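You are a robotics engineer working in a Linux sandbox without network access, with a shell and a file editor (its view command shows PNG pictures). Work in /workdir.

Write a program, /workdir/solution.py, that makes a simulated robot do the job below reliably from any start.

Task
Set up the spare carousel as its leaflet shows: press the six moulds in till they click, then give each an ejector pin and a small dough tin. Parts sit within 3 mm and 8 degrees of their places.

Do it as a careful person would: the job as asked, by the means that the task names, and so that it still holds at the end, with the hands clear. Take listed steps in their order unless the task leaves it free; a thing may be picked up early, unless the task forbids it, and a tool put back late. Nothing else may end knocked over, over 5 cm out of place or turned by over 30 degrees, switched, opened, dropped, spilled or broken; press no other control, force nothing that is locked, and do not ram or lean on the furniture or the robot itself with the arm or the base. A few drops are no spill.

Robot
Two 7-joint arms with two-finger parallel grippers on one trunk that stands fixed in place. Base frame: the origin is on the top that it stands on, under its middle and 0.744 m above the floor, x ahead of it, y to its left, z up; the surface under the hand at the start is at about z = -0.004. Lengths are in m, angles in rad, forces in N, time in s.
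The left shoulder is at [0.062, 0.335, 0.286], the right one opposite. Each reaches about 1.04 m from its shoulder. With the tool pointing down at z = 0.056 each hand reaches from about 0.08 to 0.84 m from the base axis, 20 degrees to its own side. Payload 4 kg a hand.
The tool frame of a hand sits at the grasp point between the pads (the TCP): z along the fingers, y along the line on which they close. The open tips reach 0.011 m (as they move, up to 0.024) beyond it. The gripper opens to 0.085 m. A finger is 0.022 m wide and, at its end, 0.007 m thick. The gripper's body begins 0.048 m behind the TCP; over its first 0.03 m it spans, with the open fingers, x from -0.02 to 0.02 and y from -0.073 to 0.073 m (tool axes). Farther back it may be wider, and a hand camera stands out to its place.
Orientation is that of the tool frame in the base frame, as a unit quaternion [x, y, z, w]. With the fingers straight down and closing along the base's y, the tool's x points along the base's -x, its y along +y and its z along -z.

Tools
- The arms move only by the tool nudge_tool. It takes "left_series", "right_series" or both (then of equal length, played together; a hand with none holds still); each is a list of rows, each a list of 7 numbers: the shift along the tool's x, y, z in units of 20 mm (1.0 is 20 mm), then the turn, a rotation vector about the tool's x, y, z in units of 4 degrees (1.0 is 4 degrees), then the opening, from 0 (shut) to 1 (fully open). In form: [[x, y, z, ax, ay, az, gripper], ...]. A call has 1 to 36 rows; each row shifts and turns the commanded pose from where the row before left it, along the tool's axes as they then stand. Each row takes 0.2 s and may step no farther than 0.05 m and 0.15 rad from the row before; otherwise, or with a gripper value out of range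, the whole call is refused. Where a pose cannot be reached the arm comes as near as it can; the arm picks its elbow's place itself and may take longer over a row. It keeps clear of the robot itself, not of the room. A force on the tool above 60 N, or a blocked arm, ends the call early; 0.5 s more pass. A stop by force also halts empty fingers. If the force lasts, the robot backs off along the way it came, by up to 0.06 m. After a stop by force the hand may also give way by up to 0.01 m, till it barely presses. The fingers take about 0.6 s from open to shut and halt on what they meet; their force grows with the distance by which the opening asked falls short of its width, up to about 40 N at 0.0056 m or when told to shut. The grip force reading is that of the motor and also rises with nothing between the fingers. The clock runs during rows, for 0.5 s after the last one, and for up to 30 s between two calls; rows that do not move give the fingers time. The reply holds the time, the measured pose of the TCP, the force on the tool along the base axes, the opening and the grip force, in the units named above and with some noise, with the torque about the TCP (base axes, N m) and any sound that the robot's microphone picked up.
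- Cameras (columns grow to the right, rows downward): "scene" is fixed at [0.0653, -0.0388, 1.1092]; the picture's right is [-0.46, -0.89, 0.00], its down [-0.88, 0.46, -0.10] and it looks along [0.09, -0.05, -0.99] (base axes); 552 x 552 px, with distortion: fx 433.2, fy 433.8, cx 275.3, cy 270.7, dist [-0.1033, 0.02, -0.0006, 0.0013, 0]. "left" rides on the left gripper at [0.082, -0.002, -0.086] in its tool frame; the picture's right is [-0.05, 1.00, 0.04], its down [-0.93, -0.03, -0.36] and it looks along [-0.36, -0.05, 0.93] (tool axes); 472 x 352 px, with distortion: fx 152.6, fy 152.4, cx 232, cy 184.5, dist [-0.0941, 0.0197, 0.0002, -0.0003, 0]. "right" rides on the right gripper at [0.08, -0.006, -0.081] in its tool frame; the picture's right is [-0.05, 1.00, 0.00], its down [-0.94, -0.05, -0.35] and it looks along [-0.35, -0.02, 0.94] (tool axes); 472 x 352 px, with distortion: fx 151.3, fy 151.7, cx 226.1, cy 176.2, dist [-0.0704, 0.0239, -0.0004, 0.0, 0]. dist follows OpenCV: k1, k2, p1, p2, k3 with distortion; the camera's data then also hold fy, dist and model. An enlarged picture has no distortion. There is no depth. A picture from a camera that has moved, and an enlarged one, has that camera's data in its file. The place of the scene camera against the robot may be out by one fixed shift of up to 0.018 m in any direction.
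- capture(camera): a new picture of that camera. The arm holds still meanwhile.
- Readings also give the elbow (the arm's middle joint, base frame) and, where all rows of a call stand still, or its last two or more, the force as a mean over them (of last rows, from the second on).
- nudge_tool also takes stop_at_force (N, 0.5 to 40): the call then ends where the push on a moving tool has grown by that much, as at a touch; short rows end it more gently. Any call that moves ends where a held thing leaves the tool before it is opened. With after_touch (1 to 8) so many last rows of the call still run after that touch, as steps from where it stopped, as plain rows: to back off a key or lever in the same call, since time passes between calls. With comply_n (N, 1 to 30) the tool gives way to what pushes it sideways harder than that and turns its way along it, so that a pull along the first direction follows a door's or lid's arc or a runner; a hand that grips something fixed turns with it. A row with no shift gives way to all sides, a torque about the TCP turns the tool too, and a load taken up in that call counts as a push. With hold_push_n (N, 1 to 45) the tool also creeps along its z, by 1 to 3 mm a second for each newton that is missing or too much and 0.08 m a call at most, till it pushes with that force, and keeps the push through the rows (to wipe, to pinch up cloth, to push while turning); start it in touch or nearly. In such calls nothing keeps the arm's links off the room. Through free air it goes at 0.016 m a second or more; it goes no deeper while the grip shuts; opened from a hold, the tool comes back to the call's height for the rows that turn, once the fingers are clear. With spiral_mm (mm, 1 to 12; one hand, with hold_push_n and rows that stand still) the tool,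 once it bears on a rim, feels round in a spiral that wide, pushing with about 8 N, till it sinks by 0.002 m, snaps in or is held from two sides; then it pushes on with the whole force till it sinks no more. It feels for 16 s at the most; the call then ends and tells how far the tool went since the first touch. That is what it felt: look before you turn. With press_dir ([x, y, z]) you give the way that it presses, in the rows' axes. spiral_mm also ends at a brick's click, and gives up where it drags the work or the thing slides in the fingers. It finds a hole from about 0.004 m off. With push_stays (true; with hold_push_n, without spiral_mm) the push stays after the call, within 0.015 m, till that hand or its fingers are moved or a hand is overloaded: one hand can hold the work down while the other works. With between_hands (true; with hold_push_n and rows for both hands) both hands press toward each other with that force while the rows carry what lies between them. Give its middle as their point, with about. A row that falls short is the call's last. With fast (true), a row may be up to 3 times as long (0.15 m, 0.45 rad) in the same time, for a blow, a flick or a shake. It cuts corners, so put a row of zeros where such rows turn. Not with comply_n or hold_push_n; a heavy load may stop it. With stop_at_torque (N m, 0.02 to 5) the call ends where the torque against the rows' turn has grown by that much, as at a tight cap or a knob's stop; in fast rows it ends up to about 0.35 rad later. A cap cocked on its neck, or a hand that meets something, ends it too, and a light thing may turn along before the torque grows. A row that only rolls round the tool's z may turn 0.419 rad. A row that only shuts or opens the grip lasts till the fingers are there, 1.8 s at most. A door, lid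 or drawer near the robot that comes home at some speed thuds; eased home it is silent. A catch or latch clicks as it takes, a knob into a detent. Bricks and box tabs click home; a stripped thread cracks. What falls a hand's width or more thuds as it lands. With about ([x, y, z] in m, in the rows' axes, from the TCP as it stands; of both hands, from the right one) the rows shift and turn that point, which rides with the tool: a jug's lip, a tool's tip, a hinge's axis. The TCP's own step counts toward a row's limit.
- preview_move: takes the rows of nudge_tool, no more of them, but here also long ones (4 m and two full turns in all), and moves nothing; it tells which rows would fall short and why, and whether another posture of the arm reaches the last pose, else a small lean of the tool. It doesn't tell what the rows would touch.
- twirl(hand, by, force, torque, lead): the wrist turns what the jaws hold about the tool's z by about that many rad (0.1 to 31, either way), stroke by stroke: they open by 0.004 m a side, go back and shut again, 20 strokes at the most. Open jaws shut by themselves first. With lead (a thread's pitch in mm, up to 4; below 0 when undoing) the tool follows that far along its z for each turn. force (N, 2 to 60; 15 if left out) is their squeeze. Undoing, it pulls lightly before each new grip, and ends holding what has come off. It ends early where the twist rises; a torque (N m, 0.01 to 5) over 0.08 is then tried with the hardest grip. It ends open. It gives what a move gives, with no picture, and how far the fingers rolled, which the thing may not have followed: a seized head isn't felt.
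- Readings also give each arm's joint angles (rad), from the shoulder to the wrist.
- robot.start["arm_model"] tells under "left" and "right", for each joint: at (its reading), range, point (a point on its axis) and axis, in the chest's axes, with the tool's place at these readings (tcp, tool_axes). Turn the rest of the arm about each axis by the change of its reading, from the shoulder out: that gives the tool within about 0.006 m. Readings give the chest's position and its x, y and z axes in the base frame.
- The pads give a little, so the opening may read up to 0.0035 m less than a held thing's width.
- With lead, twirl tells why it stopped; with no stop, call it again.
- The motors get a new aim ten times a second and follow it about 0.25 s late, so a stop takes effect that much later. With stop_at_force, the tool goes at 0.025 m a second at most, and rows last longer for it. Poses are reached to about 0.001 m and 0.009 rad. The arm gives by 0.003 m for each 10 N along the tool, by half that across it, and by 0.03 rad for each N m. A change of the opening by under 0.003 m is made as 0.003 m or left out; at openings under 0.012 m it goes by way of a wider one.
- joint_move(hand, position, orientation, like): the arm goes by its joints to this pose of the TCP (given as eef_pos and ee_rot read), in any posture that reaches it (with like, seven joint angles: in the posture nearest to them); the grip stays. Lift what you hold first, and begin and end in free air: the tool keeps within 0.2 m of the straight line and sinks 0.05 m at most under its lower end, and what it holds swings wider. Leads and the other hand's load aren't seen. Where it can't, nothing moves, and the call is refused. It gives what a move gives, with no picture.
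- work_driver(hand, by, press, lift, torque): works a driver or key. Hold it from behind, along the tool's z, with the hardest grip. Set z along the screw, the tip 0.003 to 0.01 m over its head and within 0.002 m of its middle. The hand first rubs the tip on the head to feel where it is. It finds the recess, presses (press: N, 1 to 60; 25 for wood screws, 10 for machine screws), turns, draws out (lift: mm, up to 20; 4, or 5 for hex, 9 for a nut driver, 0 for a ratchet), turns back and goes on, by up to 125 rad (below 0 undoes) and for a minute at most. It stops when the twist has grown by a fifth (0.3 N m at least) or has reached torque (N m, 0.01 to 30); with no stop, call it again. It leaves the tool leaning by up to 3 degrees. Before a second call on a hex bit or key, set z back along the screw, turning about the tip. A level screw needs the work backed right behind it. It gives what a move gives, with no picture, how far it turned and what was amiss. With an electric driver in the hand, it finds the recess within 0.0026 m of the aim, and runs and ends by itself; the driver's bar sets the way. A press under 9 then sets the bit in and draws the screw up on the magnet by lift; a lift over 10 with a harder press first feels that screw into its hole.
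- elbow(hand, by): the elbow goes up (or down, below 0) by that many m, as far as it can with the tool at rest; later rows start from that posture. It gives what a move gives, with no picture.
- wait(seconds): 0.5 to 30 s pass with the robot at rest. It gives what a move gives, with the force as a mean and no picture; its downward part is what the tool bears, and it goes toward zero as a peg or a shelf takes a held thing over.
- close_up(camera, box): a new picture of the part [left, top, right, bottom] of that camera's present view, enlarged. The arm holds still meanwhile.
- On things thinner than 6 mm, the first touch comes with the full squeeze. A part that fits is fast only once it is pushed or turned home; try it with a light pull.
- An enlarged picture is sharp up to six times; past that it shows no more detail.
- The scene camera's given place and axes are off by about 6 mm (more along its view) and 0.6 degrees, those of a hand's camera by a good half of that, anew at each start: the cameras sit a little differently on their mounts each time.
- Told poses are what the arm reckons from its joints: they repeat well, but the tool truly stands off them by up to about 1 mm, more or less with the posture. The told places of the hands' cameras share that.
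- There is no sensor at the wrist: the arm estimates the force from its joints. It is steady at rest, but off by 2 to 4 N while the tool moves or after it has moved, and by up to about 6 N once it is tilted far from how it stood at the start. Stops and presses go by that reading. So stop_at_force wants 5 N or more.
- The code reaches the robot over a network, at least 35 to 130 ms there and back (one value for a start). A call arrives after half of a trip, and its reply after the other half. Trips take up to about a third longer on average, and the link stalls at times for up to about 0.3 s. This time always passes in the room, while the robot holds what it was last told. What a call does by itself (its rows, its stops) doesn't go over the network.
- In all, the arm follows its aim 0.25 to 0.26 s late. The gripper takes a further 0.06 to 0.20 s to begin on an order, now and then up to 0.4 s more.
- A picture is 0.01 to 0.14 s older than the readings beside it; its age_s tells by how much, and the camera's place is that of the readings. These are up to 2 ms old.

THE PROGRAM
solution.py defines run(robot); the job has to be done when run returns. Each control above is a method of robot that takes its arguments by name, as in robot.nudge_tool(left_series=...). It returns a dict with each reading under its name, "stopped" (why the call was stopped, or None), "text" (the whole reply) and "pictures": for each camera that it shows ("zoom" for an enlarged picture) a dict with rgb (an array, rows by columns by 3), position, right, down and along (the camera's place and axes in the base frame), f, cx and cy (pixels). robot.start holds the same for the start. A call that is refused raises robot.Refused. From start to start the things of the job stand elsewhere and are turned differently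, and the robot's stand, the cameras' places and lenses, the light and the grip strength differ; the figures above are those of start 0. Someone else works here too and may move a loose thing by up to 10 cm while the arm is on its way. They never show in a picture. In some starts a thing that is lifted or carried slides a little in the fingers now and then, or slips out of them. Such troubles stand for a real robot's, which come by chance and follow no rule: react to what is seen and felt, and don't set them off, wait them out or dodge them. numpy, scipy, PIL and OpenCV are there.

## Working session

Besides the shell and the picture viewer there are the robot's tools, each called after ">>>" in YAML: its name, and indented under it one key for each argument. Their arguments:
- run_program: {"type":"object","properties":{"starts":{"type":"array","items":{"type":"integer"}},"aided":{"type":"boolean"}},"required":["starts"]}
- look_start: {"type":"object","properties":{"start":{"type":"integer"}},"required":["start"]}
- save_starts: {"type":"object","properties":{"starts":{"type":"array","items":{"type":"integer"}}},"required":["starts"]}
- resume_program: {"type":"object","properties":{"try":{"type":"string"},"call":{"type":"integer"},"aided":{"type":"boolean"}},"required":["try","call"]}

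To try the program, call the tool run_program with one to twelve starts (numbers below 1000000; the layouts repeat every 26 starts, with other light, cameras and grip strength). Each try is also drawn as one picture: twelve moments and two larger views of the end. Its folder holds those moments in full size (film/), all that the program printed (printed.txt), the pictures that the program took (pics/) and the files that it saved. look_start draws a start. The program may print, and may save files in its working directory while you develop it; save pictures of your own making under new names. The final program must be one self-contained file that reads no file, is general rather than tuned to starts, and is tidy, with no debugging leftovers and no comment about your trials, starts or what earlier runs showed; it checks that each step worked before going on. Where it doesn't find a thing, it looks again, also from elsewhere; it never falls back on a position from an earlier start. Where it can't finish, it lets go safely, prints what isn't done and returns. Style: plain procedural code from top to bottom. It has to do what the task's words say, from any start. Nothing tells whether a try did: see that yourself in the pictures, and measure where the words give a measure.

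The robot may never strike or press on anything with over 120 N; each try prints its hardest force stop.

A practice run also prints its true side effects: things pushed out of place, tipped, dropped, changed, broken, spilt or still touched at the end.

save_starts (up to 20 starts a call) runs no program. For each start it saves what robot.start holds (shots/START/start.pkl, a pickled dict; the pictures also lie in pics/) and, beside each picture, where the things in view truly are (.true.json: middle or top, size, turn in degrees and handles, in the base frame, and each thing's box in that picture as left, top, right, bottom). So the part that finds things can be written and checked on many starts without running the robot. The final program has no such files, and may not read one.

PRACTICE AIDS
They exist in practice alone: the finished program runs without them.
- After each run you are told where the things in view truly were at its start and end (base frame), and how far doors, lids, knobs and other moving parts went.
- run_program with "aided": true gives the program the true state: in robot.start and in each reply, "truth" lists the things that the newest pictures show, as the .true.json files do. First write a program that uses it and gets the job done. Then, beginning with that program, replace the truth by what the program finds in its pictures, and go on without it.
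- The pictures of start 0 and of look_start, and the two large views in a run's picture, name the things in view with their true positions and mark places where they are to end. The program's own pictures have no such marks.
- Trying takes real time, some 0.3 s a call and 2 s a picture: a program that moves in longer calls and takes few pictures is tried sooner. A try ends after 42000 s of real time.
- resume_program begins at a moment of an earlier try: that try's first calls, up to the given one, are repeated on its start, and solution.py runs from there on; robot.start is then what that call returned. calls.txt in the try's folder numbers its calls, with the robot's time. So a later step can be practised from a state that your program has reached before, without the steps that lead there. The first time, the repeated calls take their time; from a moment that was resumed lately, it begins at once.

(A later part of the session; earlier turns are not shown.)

```bash
cd /workdir && cat dev/p3_arm.py dev/p4_move.py dev/log.py
```

```text
# ---------------------------------------------------------------- a model of the arms

def pointing(heading, lean=0.0):
    """Tool axes for fingers that point down, with the camera toward heading and the tips leant that way."""
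    heading, lean = np.broadcast_arrays(heading, lean)
    return Rotation.from_euler("ZY", np.stack([heading + np.pi, lean + np.pi], -1)).as_matrix()


def bearing_of(hand, place):
    offset = place - SHOULDER[hand]
    return np.arctan2(offset[..., 1], offset[..., 0])


def posture(hand, place, axes):
    """Joint angles with the elbow straight up, for a pose of the tool or for rows of poses."""
    wrist = place - WRIST_TO_TOOL * axes[..., 2]
    bearing = bearing_of(hand, wrist)
    out, up = apart(wrist, SHOULDER[hand]), wrist[..., 2] - SHOULDER[hand][2]
    bend = np.arccos(np.clip((out ** 2 + up ** 2 - UPPER_ARM ** 2 - FOREARM ** 2) / (2 * UPPER_ARM * FOREARM), -1, 1))
    pitch = np.arctan2(out, up) - np.arctan2(FOREARM * np.sin(bend), UPPER_ARM + FOREARM * np.cos(bend))
    forearm = Rotation.from_euler("ZY", np.stack([bearing, pitch + bend], -1))
    local = forearm.inv().as_matrix() @ (axes * [-1, -1, 1])
    roll = np.arctan(local[..., 1, 2] / (local[..., 0, 2] + 1e-9))
    rest = Rotation.from_rotvec(-roll[..., None] * UP).as_matrix() @ local
    flex, spin = np.arctan2(rest[..., 0, 2], rest[..., 2, 2]), np.arctan2(rest[..., 1, 0], rest[..., 1, 1])
    side = SIDE[hand]
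    return np.stack([side * bearing, pitch, 0 * pitch, bend, -side * roll, flex, -side * spin], -1)


def within_limits(joints, slack=0.0):
    return ((joints > LOWEST_JOINTS - slack) & (joints < HIGHEST_JOINTS + slack)).all(-1)


def links(hand, joints):
    """Elbow, wrist, tool place and tool axes for rows of joint angles."""
    side = SIDE[hand]
    angles = np.atleast_2d(joints) * [side, 1, -side, 1, -side, 1, -side]
    upper = Rotation.from_euler("ZY", angles[:, :2])
    forearm = upper * Rotation.from_euler("ZY", angles[:, 2:4])
    axes = (forearm * Rotation.from_euler("ZYZ", angles[:, 4:])).as_matrix() * [-1, -1, 1]
    elbow = SHOULDER[hand] + UPPER_ARM * upper.apply(UP)
    wrist = elbow + FOREARM * forearm.apply(UP)
    return elbow, wrist, wrist + WRIST_TO_TOOL * axes[..., 2], axes


def tip_reach(opening):
    """How far the finger tips reach beyond the tool's point."""
    return np.interp(opening, [0, 0.022, 0.04, 0.0545, 0.07, 0.085], [0.024, 0.0237, 0.0224, 0.0201, 0.0162, 0.0107])


def hand_spheres(opening):
    """The hand as spheres in the tool frame, the fingers first: x, y, z, radius and the room wanted around each."""
    half, tip = opening / 2, tip_reach(opening)
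    side = [(x, half + 0.004, tip - 0.004, 0.005, 0.01) for x in (-0.007, 0.007)]
    side += [(0, half + 0.005, tip - 0.019, 0.012, 0.01), (0, half + 0.012, tip - 0.037, 0.015, 0.012),
             (0, half + 0.017, tip - 0.055, 0.018, 0.015), (0, 0.05, -0.07, 0.023, 0.02),
             (0.055, 0.025, -0.152, 0.035, 0.04)]
    body = [(0, 0, -0.095, 0.042, 0.025), (-0.04, 0, -0.09, 0.026, 0.03), (0.087, 0, -0.097, 0.032, 0.04)]
    body += [(0, 0, z, 0.05, 0.04) for z in (-0.15, -0.2, -0.25, -0.31)]
    return np.array([(x, sign * y, *rest) for x, y, *rest in side for sign in (-1, 1)] + body)


def arm_spheres(hand, joints, spheres):
    """Middles (for each row of joints), radii and wanted room of the hand's spheres and the arm's."""
    elbow, wrist, place, axes = links(hand, joints)
    arm = [elbow + share * (wrist - elbow) for share in (0, 0.25, 0.5, 0.75)]
    arm += [elbow + share * (SHOULDER[hand] - elbow) for share in (0.2, 0.4)]
    middles = np.hstack([place[:, None] + spheres[:, :3] @ axes.transpose(0, 2, 1), np.stack(arm, 1)])
    return middles, np.r_[spheres[:, 3], [0.06] * len(arm)], np.r_[spheres[:, 4], [0.04] * len(arm)]


def crowding(hand, joints, spheres, columns):
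    """For each row of joints and each sphere: 0 with all the room it wants, 1 where it meets a column."""
    middles, radii, wanted = arm_spheres(hand, joints, spheres)
    result = np.zeros(middles.shape[:2])
    for index, points in enumerate(middles.transpose(1, 0, 2)):
        margin, centre = radii[index] + wanted[index], points.mean(0)
        near = columns[(columns[:, 3] > points[:, 2].min() - margin)
                       & (apart(columns, centre) - columns[:, 2] < apart(points, centre).max() + margin)]
        beside, above = apart(points[:, None], near) - near[:, 2], points[:, 2:] - near[:, 3]
        gaps = np.hypot(beside.clip(0), above.clip(0)) + np.maximum(beside, above).clip(None, 0)
        result[:, index] = (margin - gaps.min(1, initial=margin)) / wanted[index]
    return result


def collides(tight):
    """For rows of crowding: whether the hand or the arm meets something, or the fingers do more than graze it."""
    return (tight[:, :FINGER_SPHERES].max(1) > 1.25) | (tight[:, FINGER_SPHERES:].max(1) > 1)


def part_column(job, part):
    slant = slant_of(part.axis)
    radius = (WIDTH[part.kind] + 0.6 * HEIGHT[part.kind] * np.sin(slant)) * job.scale / 2 + 0.002
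    return (*middle_of(part)[:2], radius, part.top[2] + rest_height(part.kind, np.pi - slant) * job.scale)


def obstacles(job, hand, other_joints, but=(9, 9)):
    """All that a hand has to keep clear of, as columns, but for the parts at one place."""
    middles, radii, _ = arm_spheres(other_hand(hand), other_joints, hand_spheres(FULL_OPENING))
    columns = TRUNK_COLUMNS + [(x, y, radius, 1.0) for (x, y, _), radius in zip(middles[0], radii)]
    x, y, top = job.middle
    columns += [(x, y, 9.0, bench_height(job)), (x, y, DISC_RADIUS * job.scale, top), (x, y, 0.012, top + 0.012)]
    columns += [(*seat[:2], 0.029 * job.scale, top + SEATED_TOP["tin" if count == 3 else "mould"] * job.scale)
                for seat, count in zip(job.seats, job.filled) if count and apart(seat, but) > 0.012]
    columns += [part_column(job, part) for part in job.loose if apart(part.top, but) > 0.012]
    return np.vstack([columns, job.clutter])


def other_hand(hand):
    return "left" if hand == "right" else "right"


def bench_height(job):
    return job.middle[2] - DISC_TOP * job.scale


def seated_top(job, kind, seat):
    return job.seats[seat] + SEATED_TOP[kind] * job.scale * UP


def waiting_seats(job, kind):
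    return [seat for seat in range(6) if job.filled[seat] == KINDS.index(kind) and job.refusals[seat] < 3]


def parking_pose(job, hand):
    """An arm folded up, and swung outward as far as it takes to leave the work to the other one."""
    for bearing in SIDE[hand] * np.radians(np.arange(45, -86, -10)):
        place = SHOULDER[hand] * [1, 1, 0] + 0.3 * level(bearing) + SURVEY_HEIGHT * UP
        if apart(place, job.middle) > 0.85:
            break
    return place, pointing(bearing)


def detours(hand, joints):
    """A posture, and others with the tool raised above it or drawn toward the middle of its reach."""
    _, _, place, axes = links(hand, joints)
    inward = (0.38 - apart(place, SHOULDER[hand])) * level(bearing_of(hand, place))
    top = max(SURVEY_HEIGHT - place[0, 2], 0)
    places = np.vstack([place + share * inward + rise * UP for share, rise in
                        ((0, 0.05), (0.2, 0.1), (0.6, 0.03), (1, 0.06), (0, top), (1, top), (1.3, top))])
    others = posture(hand, places, axes)
    flipped = abs(others[:, 4] - joints[4]) > 1.6
    others[flipped, 4:] = (others[flipped, 4:] * [1, -1, 1] + [0, np.pi, 0]) % (2 * np.pi) - np.pi
    return [joints, *others[within_limits(others)]]


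def route(hand, start, goal, spheres, columns):
    """The shortest way by the joints that is no tighter than its ends, as postures; None if all collide."""
    allowed = np.maximum(crowding(hand, [start, goal], spheres, columns).max(0), 0.3) + 0.1
    ways = [np.array([start, first, second, goal]) for first in detours(hand, start) for second in detours(hand, goal)]
    best, least = None, 0.6
    for way in sorted(ways, key=lambda way: np.abs(np.diff(way, axis=0)).sum()):
        steps = [np.linspace(a, b, 2 + int(np.abs((b - a) * [4, 4, 4, 3, 2, 2, 1]).max() / 0.2))
                 for a, b in zip(way, way[1:])]
        excess = (crowding(hand, np.vstack(steps), spheres, columns) - allowed).max()
        if excess < least:
            best, least = way, excess
        if least <= 0:
            break
    return best


# ---------------------------------------------------------------- moving and looking

def command(job, control, **arguments):
    """Use a control, keep its readings and note a click; True unless it was stopped."""
    job.now = control(**arguments)
    heard = job.now["text"].partition("heard:")[2]
    job.clicked = job.clicked or "snap" in heard or "click" in heard
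    return not job.now["stopped"]


def tool_pose(readings, hand):
    return np.array(readings[hand + "_eef_pos"]), Rotation.from_quat(readings[hand + "_ee_rot"]).as_matrix()


def nudge(job, hand, rows, **options):
    """Play rows of shifts (m) and turns (rad) in the tool's axes, with the jaws as last set."""
    series = [[*(row[:3] / 0.02), *(np.degrees(row[3:]) / 4), job.opening[hand] / FULL_OPENING] for row in rows]
    return command(job, job.robot.nudge_tool, **{hand + "_series": np.array(series).tolist()}, **options)


def set_jaws(job, hand, opening):
    opening = float(np.clip(opening, 0, FULL_OPENING))
    if opening != job.opening[hand]:
        job.opening[hand] = opening
        nudge(job, hand, np.zeros((2, 6)))


def slide(job, hand, place, axes=None, step=0.02, **options):
    """A short straight move; True unless it was stopped."""
    here, turned = tool_pose(job.now, hand)
    spin = np.zeros(3) if axes is None else Rotation.from_matrix(turned.T @ axes).as_rotvec()
    count = min(1 + int(max(np.linalg.norm(place - here) / step, np.linalg.norm(spin) / 0.08)), 36)
    frames = turned @ Rotation.from_rotvec(np.outer(np.arange(count), spin / count)).as_matrix()
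    return nudge(job, hand, np.c_[(place - here) @ frames, np.tile(spin, (count, 1))] / count, **options)


def lower(job, hand, place, axes, force, step=0.004):
    """Go toward a pose till something is met twice at the same height; how far above the pose that is."""
    height = np.inf
    for _ in range(4):
        free = slide(job, hand, place, axes, step, stop_at_force=force)
        before, height = height, job.now[hand + "_eef_pos"][2] - place[2]
        if free or before - height < 0.001:
            break
    return height


def rise(job, hand, by):
    return slide(job, hand, tool_pose(job.now, hand)[0] + by * UP)


def swing(job, hand, joints):
    """Go to a posture by the joints, in halves if it is too far at once; True if the arm got there."""
    _, _, places, frames = links(hand, joints)
    try:
        free = command(job, job.robot.joint_move, hand=hand, position=places[0].tolist(),
                       orientation=Rotation.from_matrix(frames[0]).as_quat().tolist(), like=joints.tolist())
    except job.robot.Refused:
        half = (joints - job.now[hand + "_joint angles"]) / 2
        return abs(half).max() > 0.25 and swing(job, hand, joints - half) and swing(job, hand, joints)
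    late_report = "left the tool" in job.now["text"] and not job.held
    return free or (late_report and swing(job, hand, joints))


def travel(job, hand, place, axes):
    """Go to a pose in free air by a clear way; True if the tool got there."""
    goal = posture(hand, place, axes)
    start = np.array(job.now[hand + "_joint angles"])
    spheres = hand_spheres(job.now[hand + "_opening"])
    columns = obstacles(job, hand, job.now[other_hand(hand) + "_joint angles"])
    if not within_limits(goal) or collides(crowding(hand, goal, spheres, columns) - 0.05)[0]:
        return False
    if job.held and job.held.hand == hand:
        spheres = np.vstack([spheres, (*middle_of(job.held), 0.03, 0.015)])
    way = route(hand, start, goal, spheres, columns)
    if way is None:
        return False
    job.parked.discard(hand)
    for first, second in zip(way, way[1:]):
        legs = int(np.ceil(np.abs((second - first) * [1, 1, 0.2, 0.7, 0.7, 0.6, 0.2]).max()))
        if not all(swing(job, hand, joints) for joints in np.linspace(first, second, legs + 1)[1:]):
            return False
    return np.linalg.norm(tool_pose(job.now, hand)[0] - place) < 0.01


def park(job, hand):
    if hand not in job.parked and travel(job, hand, *parking_pose(job, hand)):
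        job.parked.add(hand)


def calibrated(job, picture):
    """A hand's picture with all that is known so far of its camera's tint and mounting."""
    picture.cast = np.median(job.casts[picture.hand], 0)
    return correct(picture, job.camera_error.get(picture.hand, np.zeros(6)))


def capture(job, hand):
    picture = as_picture(job.robot.capture(camera=hand)["pictures"][hand], hand)
    job.casts[hand].append(colour_cast(picture))
    return calibrated(job, picture)


def look(job, hand, points):
    """An enlarged picture from a hand's camera that takes in these points."""
    view = as_picture(job.robot.start["pictures"][hand])
    (first_place, first_axes), (place, axes) = tool_pose(job.robot.start, hand), tool_pose(job.now, hand)
    view.place, view.axes = place + axes @ first_axes.T @ (view.place - first_place), axes @ first_axes.T @ view.axes
    size = np.array(view.rgb.shape[1::-1])
    pixels = project(view, np.reshape(points, (-1, 3))).clip(0, size)
    half = size * max((np.ptp(pixels, axis=0) / size).max(), 1 / 6) / 2
    middle = np.clip((pixels.min(0) + pixels.max(0)) / 2, half, size - half)
    box = np.round(np.r_[middle - half, middle + half]).astype(int).tolist()
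    return calibrated(job, as_picture(job.robot.close_up(camera=hand, box=box)["pictures"]["zoom"], hand))


def view_from_above(job, hand, target, radius, height, turn, aside=0.0):
    """Move over a target, as far as reach and room allow, and take its picture; None if that can't be done."""
    park(job, other_hand(hand))
    heading = bearing_of(hand, target) + turn
    wish = target - 0.025 * level(heading) + aside * level(heading + np.pi / 2)
    out = np.clip(apart(wish, SHOULDER[hand]), 0.27, 0.58) * level(bearing_of(hand, wish))
    places = level_grid(SHOULDER[hand] * [1, 1, 0] + out + height * UP, 0.18, 0.02).reshape(-1, 3)
    places = places[abs(apart(places, SHOULDER[hand]) - 0.425) < 0.156]
    columns = obstacles(job, hand, job.now[other_hand(hand) + "_joint angles"])
    spheres = hand_spheres(FULL_OPENING) + [0, 0, 0, 0.01, 0.02]
    tight = crowding(hand, posture(hand, places, pointing(heading)), spheres, columns).max(1)
    if not travel(job, hand, places[np.argmin(apart(places, wish) + tight ** 4)], pointing(heading)):
        return None
    set_jaws(job, hand, FULL_OPENING)
    return look(job, hand, around(target, radius))


# ---- dev logging
np.set_printoptions(precision=4, suppress=True, linewidth=200)
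_command = command
_N = [0]; _SEEN = set()
def command(job, control, **a):
    _N[0] += 1
    hand = a.get("hand") or ("left" if "left_series" in a else job.held.hand if "seconds" in a else "right")
    rows = a.get(hand + "_series")
    what = "jm %s q %s" % (np.array(a["position"]), np.round(a["like"], 2)) if "like" in a else "nudge n%d d%s g%.1f %s" % (len(rows), np.round(np.sum(rows, 0)[:3] * 20, 1), rows[-1][6] * 85, {k: v for k, v in a.items() if "series" not in k and "dir" not in k} or "") if rows else str(a)
    try:
        ok = _command(job, control, **a)
    except job.robot.Refused as e:
        print("  !! REFUSED", hand, what, e)
        raise
    r = job.now
    x = [l for l in r["text"].split("\n") if not l.startswith(("t:", "left_", "right_", "chest", "left joints", "right joints", "stops so far"))]
    x = [l for l in x if not l.startswith('hardest press') or l not in _SEEN and not _SEEN.add(l)]
    x = [l[:18] + "..force" if "changed by as much" in l else l for l in x]
    print("   #%d %.0f %s %s -> %s F%s op %.1f/%.0f q3 %.2f %s" % (_N[0], r["t"], hand[0], what, np.array(r[hand + "_eef_pos"]), r[hand + "_wrist_force"], r[hand + "_opening"] * 1000, r[hand + "_grasp_force"], r[hand + "_joint angles"][2], x or ""))
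    return ok
def _wrap(name, before=None, after=None):
    f = globals().get(name)
    def g(*a, **k):
        if before: before(*a, **k)
        r = f(*a, **k)
        if after: after(r, *a, **k)
        return r
    if f: globals()[name] = g
def _count(*a, **k): _N[0] += 1
def _loose(job): return " | ".join(k + " " + " ".join("%d,%d(%.2f%s)" % (p.top[0] * 1000, p.top[1] * 1000, p.share, "" if p.axis[2] > .97 else " ax%s" % np.round(p.axis, 2)) for p in job.loose if p.kind == k) for k in KINDS)
_S = {}
def _save(job):
    import pickle, copy
    _S[_N[0]] = copy.deepcopy({k: v for k, v in vars(job).items() if k not in ("robot", "now")} | {"now": {k: v for k, v in job.now.items() if k != "pictures"}})
_wrap("capture", _count)
_wrap("look", _count, lambda r, job, *a: (print("   #%d look" % _N[0]), _save(job)))
_wrap("explore", None, lambda r, job: print("EXPLORED", r, job.middle, "scale %.4f" % job.scale, job.camera_error, "\nLOOSE", _loose(job)))
def _lean(axes, axis): return np.degrees(np.arctan2(axis @ axes[:, 0], -axis @ axes[:, 2]))
_T = [0]
def _tic(*a): _T[0] = __import__("time").time()
def _toc(): return "%.1fs" % (__import__("time").time() - _T[0])
_wrap("choose", _tic, lambda p, job, kind: (_save(job), print("PLAN #%d" % _N[0], kind, job.filled, *((p.hand, p.part.top, "" if p.part.axis[2] == 1 else np.round(p.part.axis, 2), "seat", p.seat, "tilt %.0f lean %.0f cost %.2f" % (_lean(p.take_axes, UP), _lean(p.take_axes, p.part.axis), p.risk)) if p else ("NONE", _loose(job))), _toc())))
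_wrap("take", None, lambda r, job, *a: r or print("TAKE FAILED #%d" % _N[0], _loose(job)))
_wrap("put", lambda *a: _P.append(1), lambda r, job, *a: (_P.clear(), r or print("PUT FAILED #%d" % _N[0])))
_wrap("travel", None, lambda r, job, hand, place, axes: r or print("TRAVEL FAILED #%d" % _N[0], hand, place))
_wrap("look_again", None, lambda r, job, hand, part, *a: print("  AGAIN", *(("d", (r.top - part.top) * 1000, "" if r.axis[2] == 1 else np.round(r.axis, 2), "%.2f" % r.share) if r else ("GONE",))))
_wrap("has_room", None, lambda r, *a: r or print("NO ROOM #%d" % _N[0]))
_wrap("search", lambda job, kind, *a: print("SEARCH #%d" % _N[0], kind, a[0]), lambda r, job, kind, *a: print("FOUND #%d" % _N[0], _loose(job).split(" | ")[KINDS.index(kind)]))
_wrap("tumbled_parts", _tic, lambda r, *a: print("  TUMBLED", _toc(), *("%.2f %s %s" % (p.share, np.round(p.top * 1000), np.round(p.axis, 2)) for p in r[:2])))
_wrap("fit_held", None, lambda r, pic, kind, scale, top, axis, T: print("AIM held d", (r[0] - top) @ T * 1000, "axis", axis @ T, r[1] @ T, "share %.2f" % r[2]))
_A = []
_wrap("aim", lambda job, plan: _A.append(job.seats[plan.seat].copy()), lambda r, job, plan: print("AIM target", (job.seats[plan.seat] - _A[-1]) * 1000) if r else print("NO TARGET #%d" % _N[0]))
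_L = [None]
_wrap("fit_upright", None, lambda r, *a: _L.__setitem__(0, r))
_wrap("secure", None, lambda r, job, kind, seat: _Q and print("COUNTED #%d" % _N[0], kind, seat))
_Q = []
_wrap("search", lambda *a: _Q.append(1), lambda *a: _Q.clear())
_wrap("drag", lambda job, plan: print("DRAG #%d" % _N[0]))
_wrap("is_seated", None, lambda r, job, hand, kind, seat: _Q or print("SEATED" if r else "NOT SEATED #%d" % _N[0], kind, (_L[0][0] - seated_top(job, kind, seat)) * 1000, "%.2f" % _L[0][1]))
_wrap("fish_out", lambda job, seat: print("FISH #%d" % _N[0], seat))
_wrap("press_home", None, lambda r, job, *a: print("HOME PRESS #%d" % _N[0], job.clicked))
_wrap("resting_pose", None, lambda r, job: print("REST #%d" % _N[0], *((r[0], "tilt %.0f" % _lean(r[1], UP), "axis", np.round(r[1] @ job.held.axis, 2)) if r else ("NONE",))))
_fill = fill
def fill(job, kind):
    r = _fill(job, kind)
    if not r: print("STAGE FAILED", kind)
    return (r or GO_ON) and kind != STOP_AFTER
_P = []
_travel = travel
_R = []
def travel(job, hand, place, axes):
    """let go of parts on the way on purpose, to practise recovery"""
    if not _R: _R.append(np.random.default_rng(SEED + int(job.robot.start["pictures"]["left"]["f"] * 1000)))
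    rng = _R[0]
    if job.held and _P and _P.pop() and rng.random() < DROP[job.held.kind] and abs(_lean(tool_pose(job.now, hand)[1], UP) - _lean(axes, UP)) < 20:
        here, turned = tool_pose(job.now, hand)
        d = unit((place - here) * [1, 1, 0]); u = rng.uniform(-0.3, 1)
        if u > 0: _travel(job, hand, here + max(u * np.linalg.norm(place - here) - 0.09, 0) * d, turned if u < 0.5 else axes)
        step = list(d * (u > 0) * 0.03 @ tool_pose(job.now, hand)[1] / 0.02) + [0, 0, 0]
        g = job.opening[hand] / FULL_OPENING; o = min((job.now[hand + "_opening"] + 0.008) / FULL_OPENING, 1)
        print("DROPPING #%d u %.2f" % (_N[0], u))
        command(job, job.robot.nudge_tool, **{hand + "_series": [[float(x) for x in r] for r in [step + [g], step + [g], step + [o], [0] * 6 + [o], [0] * 6 + [o]]]})
        job.opening[hand] = o * FULL_OPENING
        return False
    return _travel(job, hand, place, axes)
_aim = aim
def aim(job, plan):
    """let go of parts just over their seats on purpose, to practise recovery"""
    pose = _aim(job, plan); rng = _R[0]; hand = plan.hand
    if pose and rng.random() < ASKEW[job.held.kind]:
        here = tool_pose(job.now, hand)[0]; off = rng.uniform(0.004, 0.024)
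        slide(job, hand, np.r_[pose[0][:2], here[2]] + off * unit((here - pose[0]) * [1, 1, 0]))
        print("DROPPING #%d off %.3f" % (_N[0], off))
        set_jaws(job, hand, job.now[hand + "_opening"] + 0.008)
    return pose
ASKEW = {"mould": 0, "pin": 0, "tin": 0}
_TRUTH = {}
_everywhere = search_everywhere
def search_everywhere(job, kind):
    """cut short in practice"""
    if not SHORT: return _everywhere(job, kind)
    for spot in (job.mishaps[-1:] + [job.middle]):
        search(job, kind, spot, job.loose)
        plan = choose(job, kind)
        if plan: return plan
SHORT = False
WEAK = 99
_press = press
def press(job, hand, force, **k): return _press(job, hand, min(force, WEAK) if job.held else force, **k)
GO_ON = True
STOP_AFTER = None
SEED = 0
DROP = {"mould": 0, "pin": 0, "tin": 0}
_run = run
def run(robot):
    import traceback, pickle
    class Proxy:
        def __getattr__(self, name):
            if name != "close_up": return getattr(robot, name)
            def close_up(**k):
                r = robot.close_up(**k); _TRUTH[_N[0]] = r.get("truth"); return r
            return close_up
    try:
        _run(Proxy())
    except Exception:
        traceback.print_exc(file=__import__("sys").stdout)
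        print("CRASH")
    pickle.dump(_S, open("states.pkl", "wb"))
    pickle.dump(_TRUTH, open("truth.pkl", "wb"))
    print("END #%d" % _N[0])
    print("=" * 1500)
```

```bash
cd /workdir && cat dev/p[0-9]*.py > solution.py && python3 -c "import solution" && cat dev/ev2.py dev/show.py dev/t.py && python3 dev/ev2.py 029 226 | head -120
```

```text
"""short events of logged runs: python3 dev/ev2.py 015 [start]"""
import sys,glob,re
def nums(s): return [float(x) for x in re.findall(r'-?\d+\.?\d*',s)]
for d in sorted(glob.glob('/workdir/runs/%s_start%s'%(sys.argv[1],sys.argv[2] if len(sys.argv)>2 else '*')),key=lambda d:int(d.split('start')[1])):
    print('\n==',d.split('/')[-1],end=''); plan=''; shown=True
    for l in open(d+'/printed.txt').read().split('\n'):
        out=None
        if l.startswith('PLAN'):
            w=l.split()
            if 'NONE' in l: plan='%s %s NONE'%(w[1],w[2]); out=''
            else:
                b=re.findall(r'\[(.*?)\]',l); p=nums(b[1]); a=nums(b[2]) if len(b)>2 else None; t=l.split('seat ')[1].split()
                plan='%s %s %s %d,%d,%d%s s%s t%s l%s c%.0f'%(w[1],w[2],'L' if ' left ' in l else 'R',*[x*1000 for x in p],' z%.2f'%a[2] if a else '',t[0][0],t[2],t[4],float(t[6]))
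            shown=False
        elif l.startswith('   #'):
            m=re.search(r"q3 \S+ (\[.*)",l)
            if m and 'left the tool' in l: out='SLIP'+l.split()[0]
            elif m and not re.fullmatch(r"\[('heard: (snap|thud)'|'hardest press[^']*'|'stopped in row.{0,7}force'|, )*\]",m[1]): out=l.split()[0]+' '+' '.join(l.split()[2:4])+' '+m[1][:120]
        elif l.startswith(('TAKE FAILED','PUT FAILED')): out=l[0]+'F'
        elif l.startswith('  AGAIN GONE'): out='gone'
        elif l.startswith('DROPPING'): out='drop'
        elif l.startswith('SEARCH'): out='S'+l.split()[1]
        elif l.startswith('  TUMBLED'): n=nums(l); out='(%.2f %d,%d,%d z%.2f)'%(*n[1:5],n[7]) if len(n)>7 else '()'
        elif l.startswith('REST'): n=nums(l); out='rest %d,%d t%d z%.2f'%(n[1]*1000,n[2]*1000,n[4],n[7]) if len(n)>7 else 'REST NONE'
        elif l.strip() and not l.startswith(('  AGAIN','AIM','SEATED','EXPLORED','LOOSE','  .','=====','FOUND')): out=l[:110]
        if out is not None:
            if not shown: print('\n ',plan+':',end=''); shown=True
            print('',out,end='')
print()
from t import *
ims=[]
for a in sys.argv[2:]:
    if 'start' in a: R=Run(a); continue
    im=cv2.imread(R.looks[int(a)].file); cv2.putText(im,R.name+' #'+a,(3,14),0,0.5,(0,0,255),1); ims.append(cv2.resize(im,(472,352)))
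mont(ims,int(sys.argv[1]),'/workdir/dev/v/b.png')
import sys,json,glob,os,time,pickle
sys.path.insert(0,'/workdir/dev'); os.environ.get('NB') or os.system('sh /workdir/dev/build.sh')
import sol as S
from sol import *
np.set_printoptions(precision=4,suppress=True,linewidth=170)
def load(f,hand=None):
    f=f[:-4] if f.endswith('.png') else f
    c=json.load(open(f+'.json')); c['rgb']=cv2.imread(f+'.png')[:,:,::-1].copy(); p=as_picture(c,hand); p.name=f.split('/')[-1]; return p
def draw(pic,kind,scale,top,axis=UP,im=None,k=2,col=(0,0,255)):
    if im is None: im=cv2.resize(pic.rgb[:,:,::-1],None,fx=k,fy=k,interpolation=cv2.INTER_CUBIC)
    pts,*_=visible_edges(kind,*view_of(pic,top,axis)); ac=unit(np.cross(axis,pic.place-top)); F=np.stack([np.cross(ac,axis),ac,axis])
    for u in project(pic,top+scale*pts@F): cv2.circle(im,tuple(int(x) for x in np.round(((u+.5)*k-.5)*8)),6,col,-1,cv2.LINE_AA,3)
    return im
def mont(ims,cols,out='dev/v/b.png'):
    ims=list(ims)
    while len(ims)%cols: ims.append(ims[0]*0)
    cv2.imwrite(out,np.vstack([np.hstack(ims[i:i+cols]) for i in range(0,len(ims),cols)]))
import re
class Run:
    """pictures and job states of a logged run, by call number"""
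    def __init__(s,name):
        s.dir=d='/workdir/runs/'+name; s.name=name
        s.states=pickle.load(open(d+'/states.pkl','rb')); s.log=open(d+'/printed.txt').read().split('\n')
        files=sorted(glob.glob(d+'/pics/*_zoom.png'),key=lambda f:int(f.split('/')[-1].split('_')[0]))
        s.looks={}; hand=None; kind=None; k=0
        for i,l in enumerate(s.log):
            m=re.match(r'   #\d+ \d+ ([lr]) ',l)
            if m: hand={'l':'left','r':'right'}[m[1]]
            if l.startswith('PLAN'): kind=l.split()[2]; m=re.search(r'seat (\d)',l); seat=int(m[1]) if m else None
            m=re.match(r'   #(\d+) look',l)
            if m:
                what=s.log[i+1].split()[0] if not s.log[i+1].startswith('   #') else ''
                s.looks[int(m[1])]=SimpleNamespace(n=int(m[1]),file=files[k] if k<len(files) else None,hand=hand,kind=kind,what=what,seat=seat if kind else None,line=s.log[i+1]); k+=1
    def job(s,n): return SimpleNamespace(**s.states[n])
    def pic(s,n):
        L=s.looks[n]; j=s.job(n); j.casts=s.casts(); return calibrated(j,load(L.file,L.hand))
    def casts(s):
        if not hasattr(s,'_c'): s._c={h:[np.ones(3)]+[colour_cast(load(f)) for f in sorted(glob.glob(s.dir+'/pics/*_%s.png'%h))[1:]] for h in SIDE}
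        return s._c
def truth(start):
    T={}
    for s in [start]+[int(x) for x in os.listdir('/workdir/shots') if int(x)%26==start%26]:
        for f in glob.glob(f'/workdir/shots/{s}/pics/*.true.json'):
            for t in json.load(open(f))['things']:
                k=t['name'].split()[-1]; c=np.array(t['centre'])
                if not any(apart(c,o)<0.012 for o in T.get(k,[])): T.setdefault(k,[]).append(c)
    return T

== 029_start226
  #175 mould R 415,39,23 s1 t-0 l-0 c0: drop NOT SEATED #193 mould [4.2 4.3 0. ] 0.12 PF S#193 (0.60 261,-54,5 z-0.86)
  #200 mould R 260,-53,4 z-0.86 sN t-40 l110 c1: rest 350,122 t60 z0.65   !! REFUSED right jm [0.3508 0.1221 0.37  ] q [ 0.56  0.2   0.    1.96  1.79 -0.85 -1.22] it found no way the   !! REFUSED right jm [0.5225 0.1375 0.3334] q [ 0.67  0.36 -0.01  1.84  1.36 -0.25 -0.84] it found no way the S#220
  #228 mould R 228,54,23 s1 t-0 l-0 c0: drop NOT SEATED #247 mould [4.1  4.05 0.  ] 0.12 PF S#247 (0.60 344,-50,9 z-1.00)
  #254 mould R 343,-50,8 z-1.00 sN t-28 l150 c0: rest 461,34 t60 z-0.03 S#269 (0.50 489,32,16 z-0.04)
  #277 mould R 488,32,18 z-0.04 sN t-22 l70 c1: rest 185,94 t60 z0.99 S#292
  #323 mould R 350,114,23 s1 t-0 l-0 c0: SLIP#332 TF S#333
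  #340 mould R 351,114,23 s4 t-0 l-0 c0: SLIP#350 TF S#351
  #358 mould R 350,126,23 s1 t-0 l-0 c0: drop HOME PRESS #387 True
  #410 mould R 175,94,23 s4 t-0 l-0 c0: drop NOT SEATED #429 mould [5.65 1.95 0.  ] 0.11 PF S#429 (0.46 309,-407,-7 z-1.00)
  #436 mould R 308,-406,-8 z-1.00 sN t-29 l150 c8: gone TF S#441 (0.52 309,-406,-6 z-1.00)
  #448 mould NONE:  S#448 (0.53 309,-406,-6 z-1.00)
  #454 mould R 309,-409,-5 z-0.99 sN t-16 l170 c1: rest 216,124 t60 z-0.25 S#470
  #477 mould R 256,123,23 s4 t-0 l-0 c0: drop NOT SEATED #496 mould [6.   1.75 0.  ] 0.11 PF S#496 (0.43 309,-224,63 z0.08)
  #529 pin R 521,153,26 s0 t-0 l-0 c0: drop NOT SEATED #550 pin [-0.  -0.1  0. ] 0.25 PF S#550 (0.39 518,-220,42 z0.91)
  #557 pin R 141,-138,26 s4 t-12 l-12 c0: drop NOT SEATED #576 pin [-1.4   0.85  0.  ] 0.26 PF S#576 COUNTED #583 pin 4
  #607 pin L 175,-185,26 s5 t-0 l-0 c0: drop NOT SEATED #625 pin [5.65 2.45 0.  ] 0.24 PF S#625 (0.36 251,-156,33 z0.82)
  #658 pin R 575,-10,26 s1 t-32 l-32 c0: drop NOT SEATED #679 pin [-0.35 -0.15  0.  ] 0.16 PF S#679 (0.35 509,-122,19 z0.99)
  #686 pin NONE:  S#686 (0.36 508,-122,20 z0.96)
  #692 pin NONE:  S#692 (0.26 358,-58,0 z-0.31)
  #698 pin NONE:  STAGE FAILED pin
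  #698 tin R 308,-483,10 s2 t-0 l-0 c0: drop
  #718 tin R 422,-445,10 s4 t-0 l-0 c0: SLIP#733 NOT SEATED #738 tin [ 0.8  -0.95  0.  ] 0.24 PF S#738 (0.46 320,-277,75 z0.57)
  #745 tin L 319,-276,74 z0.57 s3 t55 l0 c0:   !! REFUSED left jm [ 0.2027 -0.0995  0.1421] q [ 1.25  0.52  0.    1.74 -0.    0.88 -0.03] it found no way t
  #771 tin L 325,-366,10 s4 t12 l12 c0: gone TF S#774 (0.38 457,-450,-22 z0.30)
  #785 tin R 245,-481,10 s4 t-12 l-12 c0: SLIP#800 NOT SEATED #805 tin [ 2.8 -1.2  0. ] 0.29 PF S#805 (0.41 325,-281,74 z0.58)
  #812 tin R 325,-280,74 z0.58 s4 t-33 l22 c0: PF rest 532,98 t30 z1.00 S#840 S#853 (0.31 442,-342,-21 z0.31)
  #859 tin L 535,98,10 s4 t-0 l-0 c0: drop NOT SEATED #881 tin [ 0.65 -1.8   0.  ] 0.28 PF S#881 (0.73 309,-267,74 z1.00)
  #888 tin L 308,-266,74 s4 t-0 l-0 c0: drop NOT SEATED #907 tin [ 0.4 -1.9  0. ] 0.46 PF S#907 (0.43 303,-237,52 z0.98)
  #914 tin L 302,-237,53 z0.98 s4 t-11 l-0 c5: drop NOT SEATED #933 tin [ 0.8  -2.15  0.  ] 0.29 PF S#933 (0.50 319,-275,78 z0.67)
  #940 tin L 318,-275,77 z0.67 s4 t48 l-0 c0: drop NOT SEATED #960 tin [ 0.15 -1.55  0.  ] 0.42 PF S#960 (0.46 304,-235,46 z0.99)
  #967 tin L 406,-366,10 s4 t12 l12 c0: drop NOT SEATED #986 tin [ 0.6 -0.8  0. ] 0.36 PF S#986 (0.46 296,-256,68 z0.83)
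  #993 tin R 295,-256,67 z0.83 s4 t21 l-12 c1: NOT SEATED #1026 tin [ 1.75 -3.4   0.  ] 0.37 PF S#1026 (0.54 304,-234,51 z1.00)
  #1033 tin R 250,-414,10 s4 t-12 l-12 c0: drop NOT SEATED #1053 tin [ 4.2 -0.3  0. ] 0.37 PF S#1053 (0.44 331,-273,73 z-0.27)
  #1060 tin L 330,-273,73 z-0.27 sN t-35 l70 c0: rest 580,94 t60 z0.98 S#1079
  #1088 tin L 590,97,10 s4 t-0 l-0 c0: NOT SEATED #1110 tin [ 3.85 -5.35  0.  ] 0.17 PF S#1110
  #1117 tin L 304,-233,50 s4 t-0 l-0 c8: SLIP#1135 NOT SEATED #1140 tin [ 0.5 -1.8  0. ] 0.31 PF S#1140 (0.46 339,-237,53 z0.97)
  #1147 tin R 339,-237,53 z0.97 s4 t-5 l-0 c7: NO TARGET #1164 PF rest 264,124 t0 z1.00 S#1170 S#1177 (0.71 311,-266,75 z1.00)
  #1183 tin R 310,-265,74 s4 t-12 l-12 c0: SLIP#1198 NOT SEATED #1203 tin [ 0.55 -3.65  0.  ] 0.31 PF S#1203 (0.49 316,-272,77 z0.79)
  #1210 tin R 315,-271,76 z0.79 s4 t-7 l-45 c0: drop NOT SEATED #1229 tin [ 4.8  -5.25  0.  ] 0.15 PF S#1229
  #1236 tin R 345,-386,10 s4 t-0 l-0 c0: drop NOT SEATED #1255 tin [2.35 1.1  0.  ] 0.46 PF S#1255 (0.43 263,-290,47 z1.00)
  #1262 tin L 262,-290,50 s4 t-0 l-0 c5: TF
  #1276 tin L 263,-291,52 s4 t-0 l-0 c5: drop NOT SEATED #1294 tin [ 1.4  -1.25  0.  ] 0.39 PF S#1294 (0.33 279,-266,58 z0.42)
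  #1301 tin L 262,122,10 s4 t-0 l-0 c0: drop NOT SEATED #1321 tin [ 0.6 -1.8  0. ] 0.24 PF S#1321 (0.75 321,-269,74 z1.00)
  #1328 tin L 320,-268,74 s4 t-0 l-0 c0: TF
  #1338 tin R 320,-269,76 s4 t-22 l-22 c0: drop NOT SEATED #1376 tin [-0.75 -5.35  0.  ] 0.28 PF S#1376 (0.53 322,-274,76 z0.88)
  #1383 tin R 322,-273,75 z0.88 s4 t-17 l-45 c1: drop NOT SEATED #1409 tin [ 2.6  -6.15  0.  ] 0.11 PF S#1409 (0.77 276,-395,-5 z-1.00)
  #1416 tin R 276,-394,-8 z-1.00 sN t-39 l140 c4: TF
  #1427 tin R 281,-387,-8 z-1.00 sN t-38 l140 c3: TF
  #1436 tin R 268,-394,-8 z-1.00 sN t-31 l150 c1: TF
  #1445 tin R 272,-390,-8 z-1.00 sN t-28 l150 c2: TF STAGE FAILED tin Not done: 3 of the six seats lack their pin. Not done: 4 of the six seats lack their tin. END #1456
```

>>> run_program:
  starts: [229]

```text
start 229: the program ran to its end; ended at 907 s after 525 calls; force stops 0; side effects: none; picture: runs/030_start229/film.png
truly, at the start (base frame, m): steel ejector pin middle [0.25, -0.145, 0.016], turned -147.0 degrees; small dough tin middle [0.306, -0.693, 0.009], turned 12.0 degrees; steel ejector pin middle [0.333, -0.384, 0.016], turned -123.0 degrees; small dough tin middle [0.314, -0.769, 0.009], turned 101.0 degrees; steel ejector pin middle [0.16, -0.197, 0.016], turned 63.0 degrees; small dough tin middle [0.387, -0.669, 0.009], turned -27.0 degrees; steel ejector pin middle [0.605, -0.557, 0.016], turned -69.0 degrees; small dough tin middle [0.395, -0.775, 0.009], turned 83.0 degrees; steel ejector pin middle [0.51, -0.227, 0.016], turned 20.0 degrees; small dough tin middle [0.487, -0.675, 0.009], turned -110.0 degrees; steel ejector pin middle [0.365, -0.251, 0.016], turned 180.0 degrees; small dough tin middle [0.492, -0.766, 0.009],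 turned 20.0 degrees; small nylon mould middle [0.294, -0.261, 0.014], turned -60.0 degrees; small nylon mould middle [0.342, -0.176, 0.014], turned -55.0 degrees; small nylon mould middle [0.254, -0.553, 0.014], turned 115.0 degrees; small nylon mould middle [0.431, -0.16, 0.014], turned -73.0 degrees
truly, at the end (base frame, m): steel ejector pin middle [0.356, -0.455, 0.041], turned 163.0 degrees; small dough tin middle [0.524, -0.506, 0.07], turned 53.0 degrees; small dough tin middle [0.419, -0.395, 0.069], turned 151.0 degrees; small dough tin middle [0.355, -0.455, 0.069], turned 3.0 degrees; small dough tin middle [0.504, -0.42, 0.069], turned 122.0 degrees; steel ejector pin middle [0.461, -0.567, 0.041], turned -28.0 degrees; small dough tin middle [0.46, -0.567, 0.069], turned -100.0 degrees; small dough tin middle [0.375, -0.541, 0.069], turned 60.0 degrees; small nylon mould middle [0.376, -0.542, 0.053], turned -71.0 degrees; small nylon mould middle [0.461, -0.567, 0.053], turned -120.0 degrees; small nylon mould middle [0.525, -0.506, 0.053], turned 143.0 degrees; small nylon mould middle [0.42, -0.395, 0.053], turned -101.0 degrees; small nylon mould middle [0.356, -0.456, 0.053], turned -58.0 degrees; small nylon mould middle [0.505, -0.42, 0.053], turned -120.0 degrees; steel nozzle middle [0.324, 0.415, 0.023], turned -69.0 degrees; steel nozzle middle [0.271, 0.394, 0.023], turned -69.0 degrees
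```

```bash
cd /workdir && for s in 225 227 228; do python3 dev/ev2.py 029 $s | grep -E "pin|==" | cut -c1-220 | head -30; done; cd dev && python3 show.py 4 029_start226 550 576 625 679 029_start227 459 029_start228 335 379 492
```

```text
== 029_start225
  #584 tin R 471,-283,11 s3 t-0 l-0 c0: Not done: 1 of the six seats lack their mould. Not done: 1 of the six seats lack their pin. Not done: 1 of the six seats lack their tin. END #605
== 029_start227
  #379 pin R 246,-676,31 s4 t-0 l-0 c0: gone TF S#382 (0.38 277,-706,7 z0.27)
  #427 pin R 370,-43,31 s2 t-0 l-0 c0: gone TF S#431 (0.55 323,-10,54 z0.96)
  #438 pin R 86,-479,31 s4 t-22 l-22 c0: drop NOT SEATED #459 pin [ 0.15 -3.95  0.  ] 0.23 PF S#459 (0.29 445,-760,-2 z-0.07)
  #466 pin R 279,-42,31 s4 t-12 l-12 c1: gone TF S#472 (0.58 322,-10,55 z0.96)
  #479 pin R 279,-47,31 s4 t-0 l-0 c0: gone TF S#483 (0.59 322,-9,54 z0.94)
  #490 pin NONE:  S#490 (0.57 323,-10,54 z0.98)
  #496 pin NONE:  S#496 (0.27 445,-770,3 z0.09)
  #503 pin NONE:  STAGE FAILED pin
  #558 tin R 205,-891,15 s1 t-0 l-0 c0: Not done: 2 of the six seats lack their pin. Not done: 2 of the six seats lack their tin. END #578
== 029_start228
  #316 pin R 223,81,35 s1 t-0 l-0 c0: drop NOT SEATED #335 pin [-2.2 -1.4  0. ] 0.19 PF S#335 (0.21 398,-109,64 z0.97)
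  #361 pin R 82,146,35 s1 t-0 l-0 c0: drop NOT SEATED #379 pin [-2.9  -0.55  0.  ] 0.14 PF S#379 (0.46 353,6,81 z0.62)
  #424 pin R 580,233,35 s1 t12 l12 c0: PF rest 267,216 t-40 z0.32 S#460 (0.45 259,217,9 z0.24) S#467 COUNTED #473 pin 1
  #473 pin R 259,217,8 z0.24 s4 t44 l-32 c2: drop NOT SEATED #492 pin [-0.45  0.45  0.  ] 0.19 PF S#492 (0.34 284,-64,51 z0.12)
  #499 pin L 454,-229,8 z0.16 sN t-9 l-90 c1: gone TF S#508 (0.32 531,-186,53 z0.48)
  #539 pin NONE:  S#539 (0.31 519,-254,53 z0.49)
  #546 pin NONE:  S#546 (0.29 283,-63,57 z0.24)
  #552 pin NONE:  STAGE FAILED pin
  #656 tin R 249,-368,17 s1 t-12 l-12 c0: drop Not done: 1 of the six seats lack their pin. Not done: 1 of the six seats lack their tin. END #680
```

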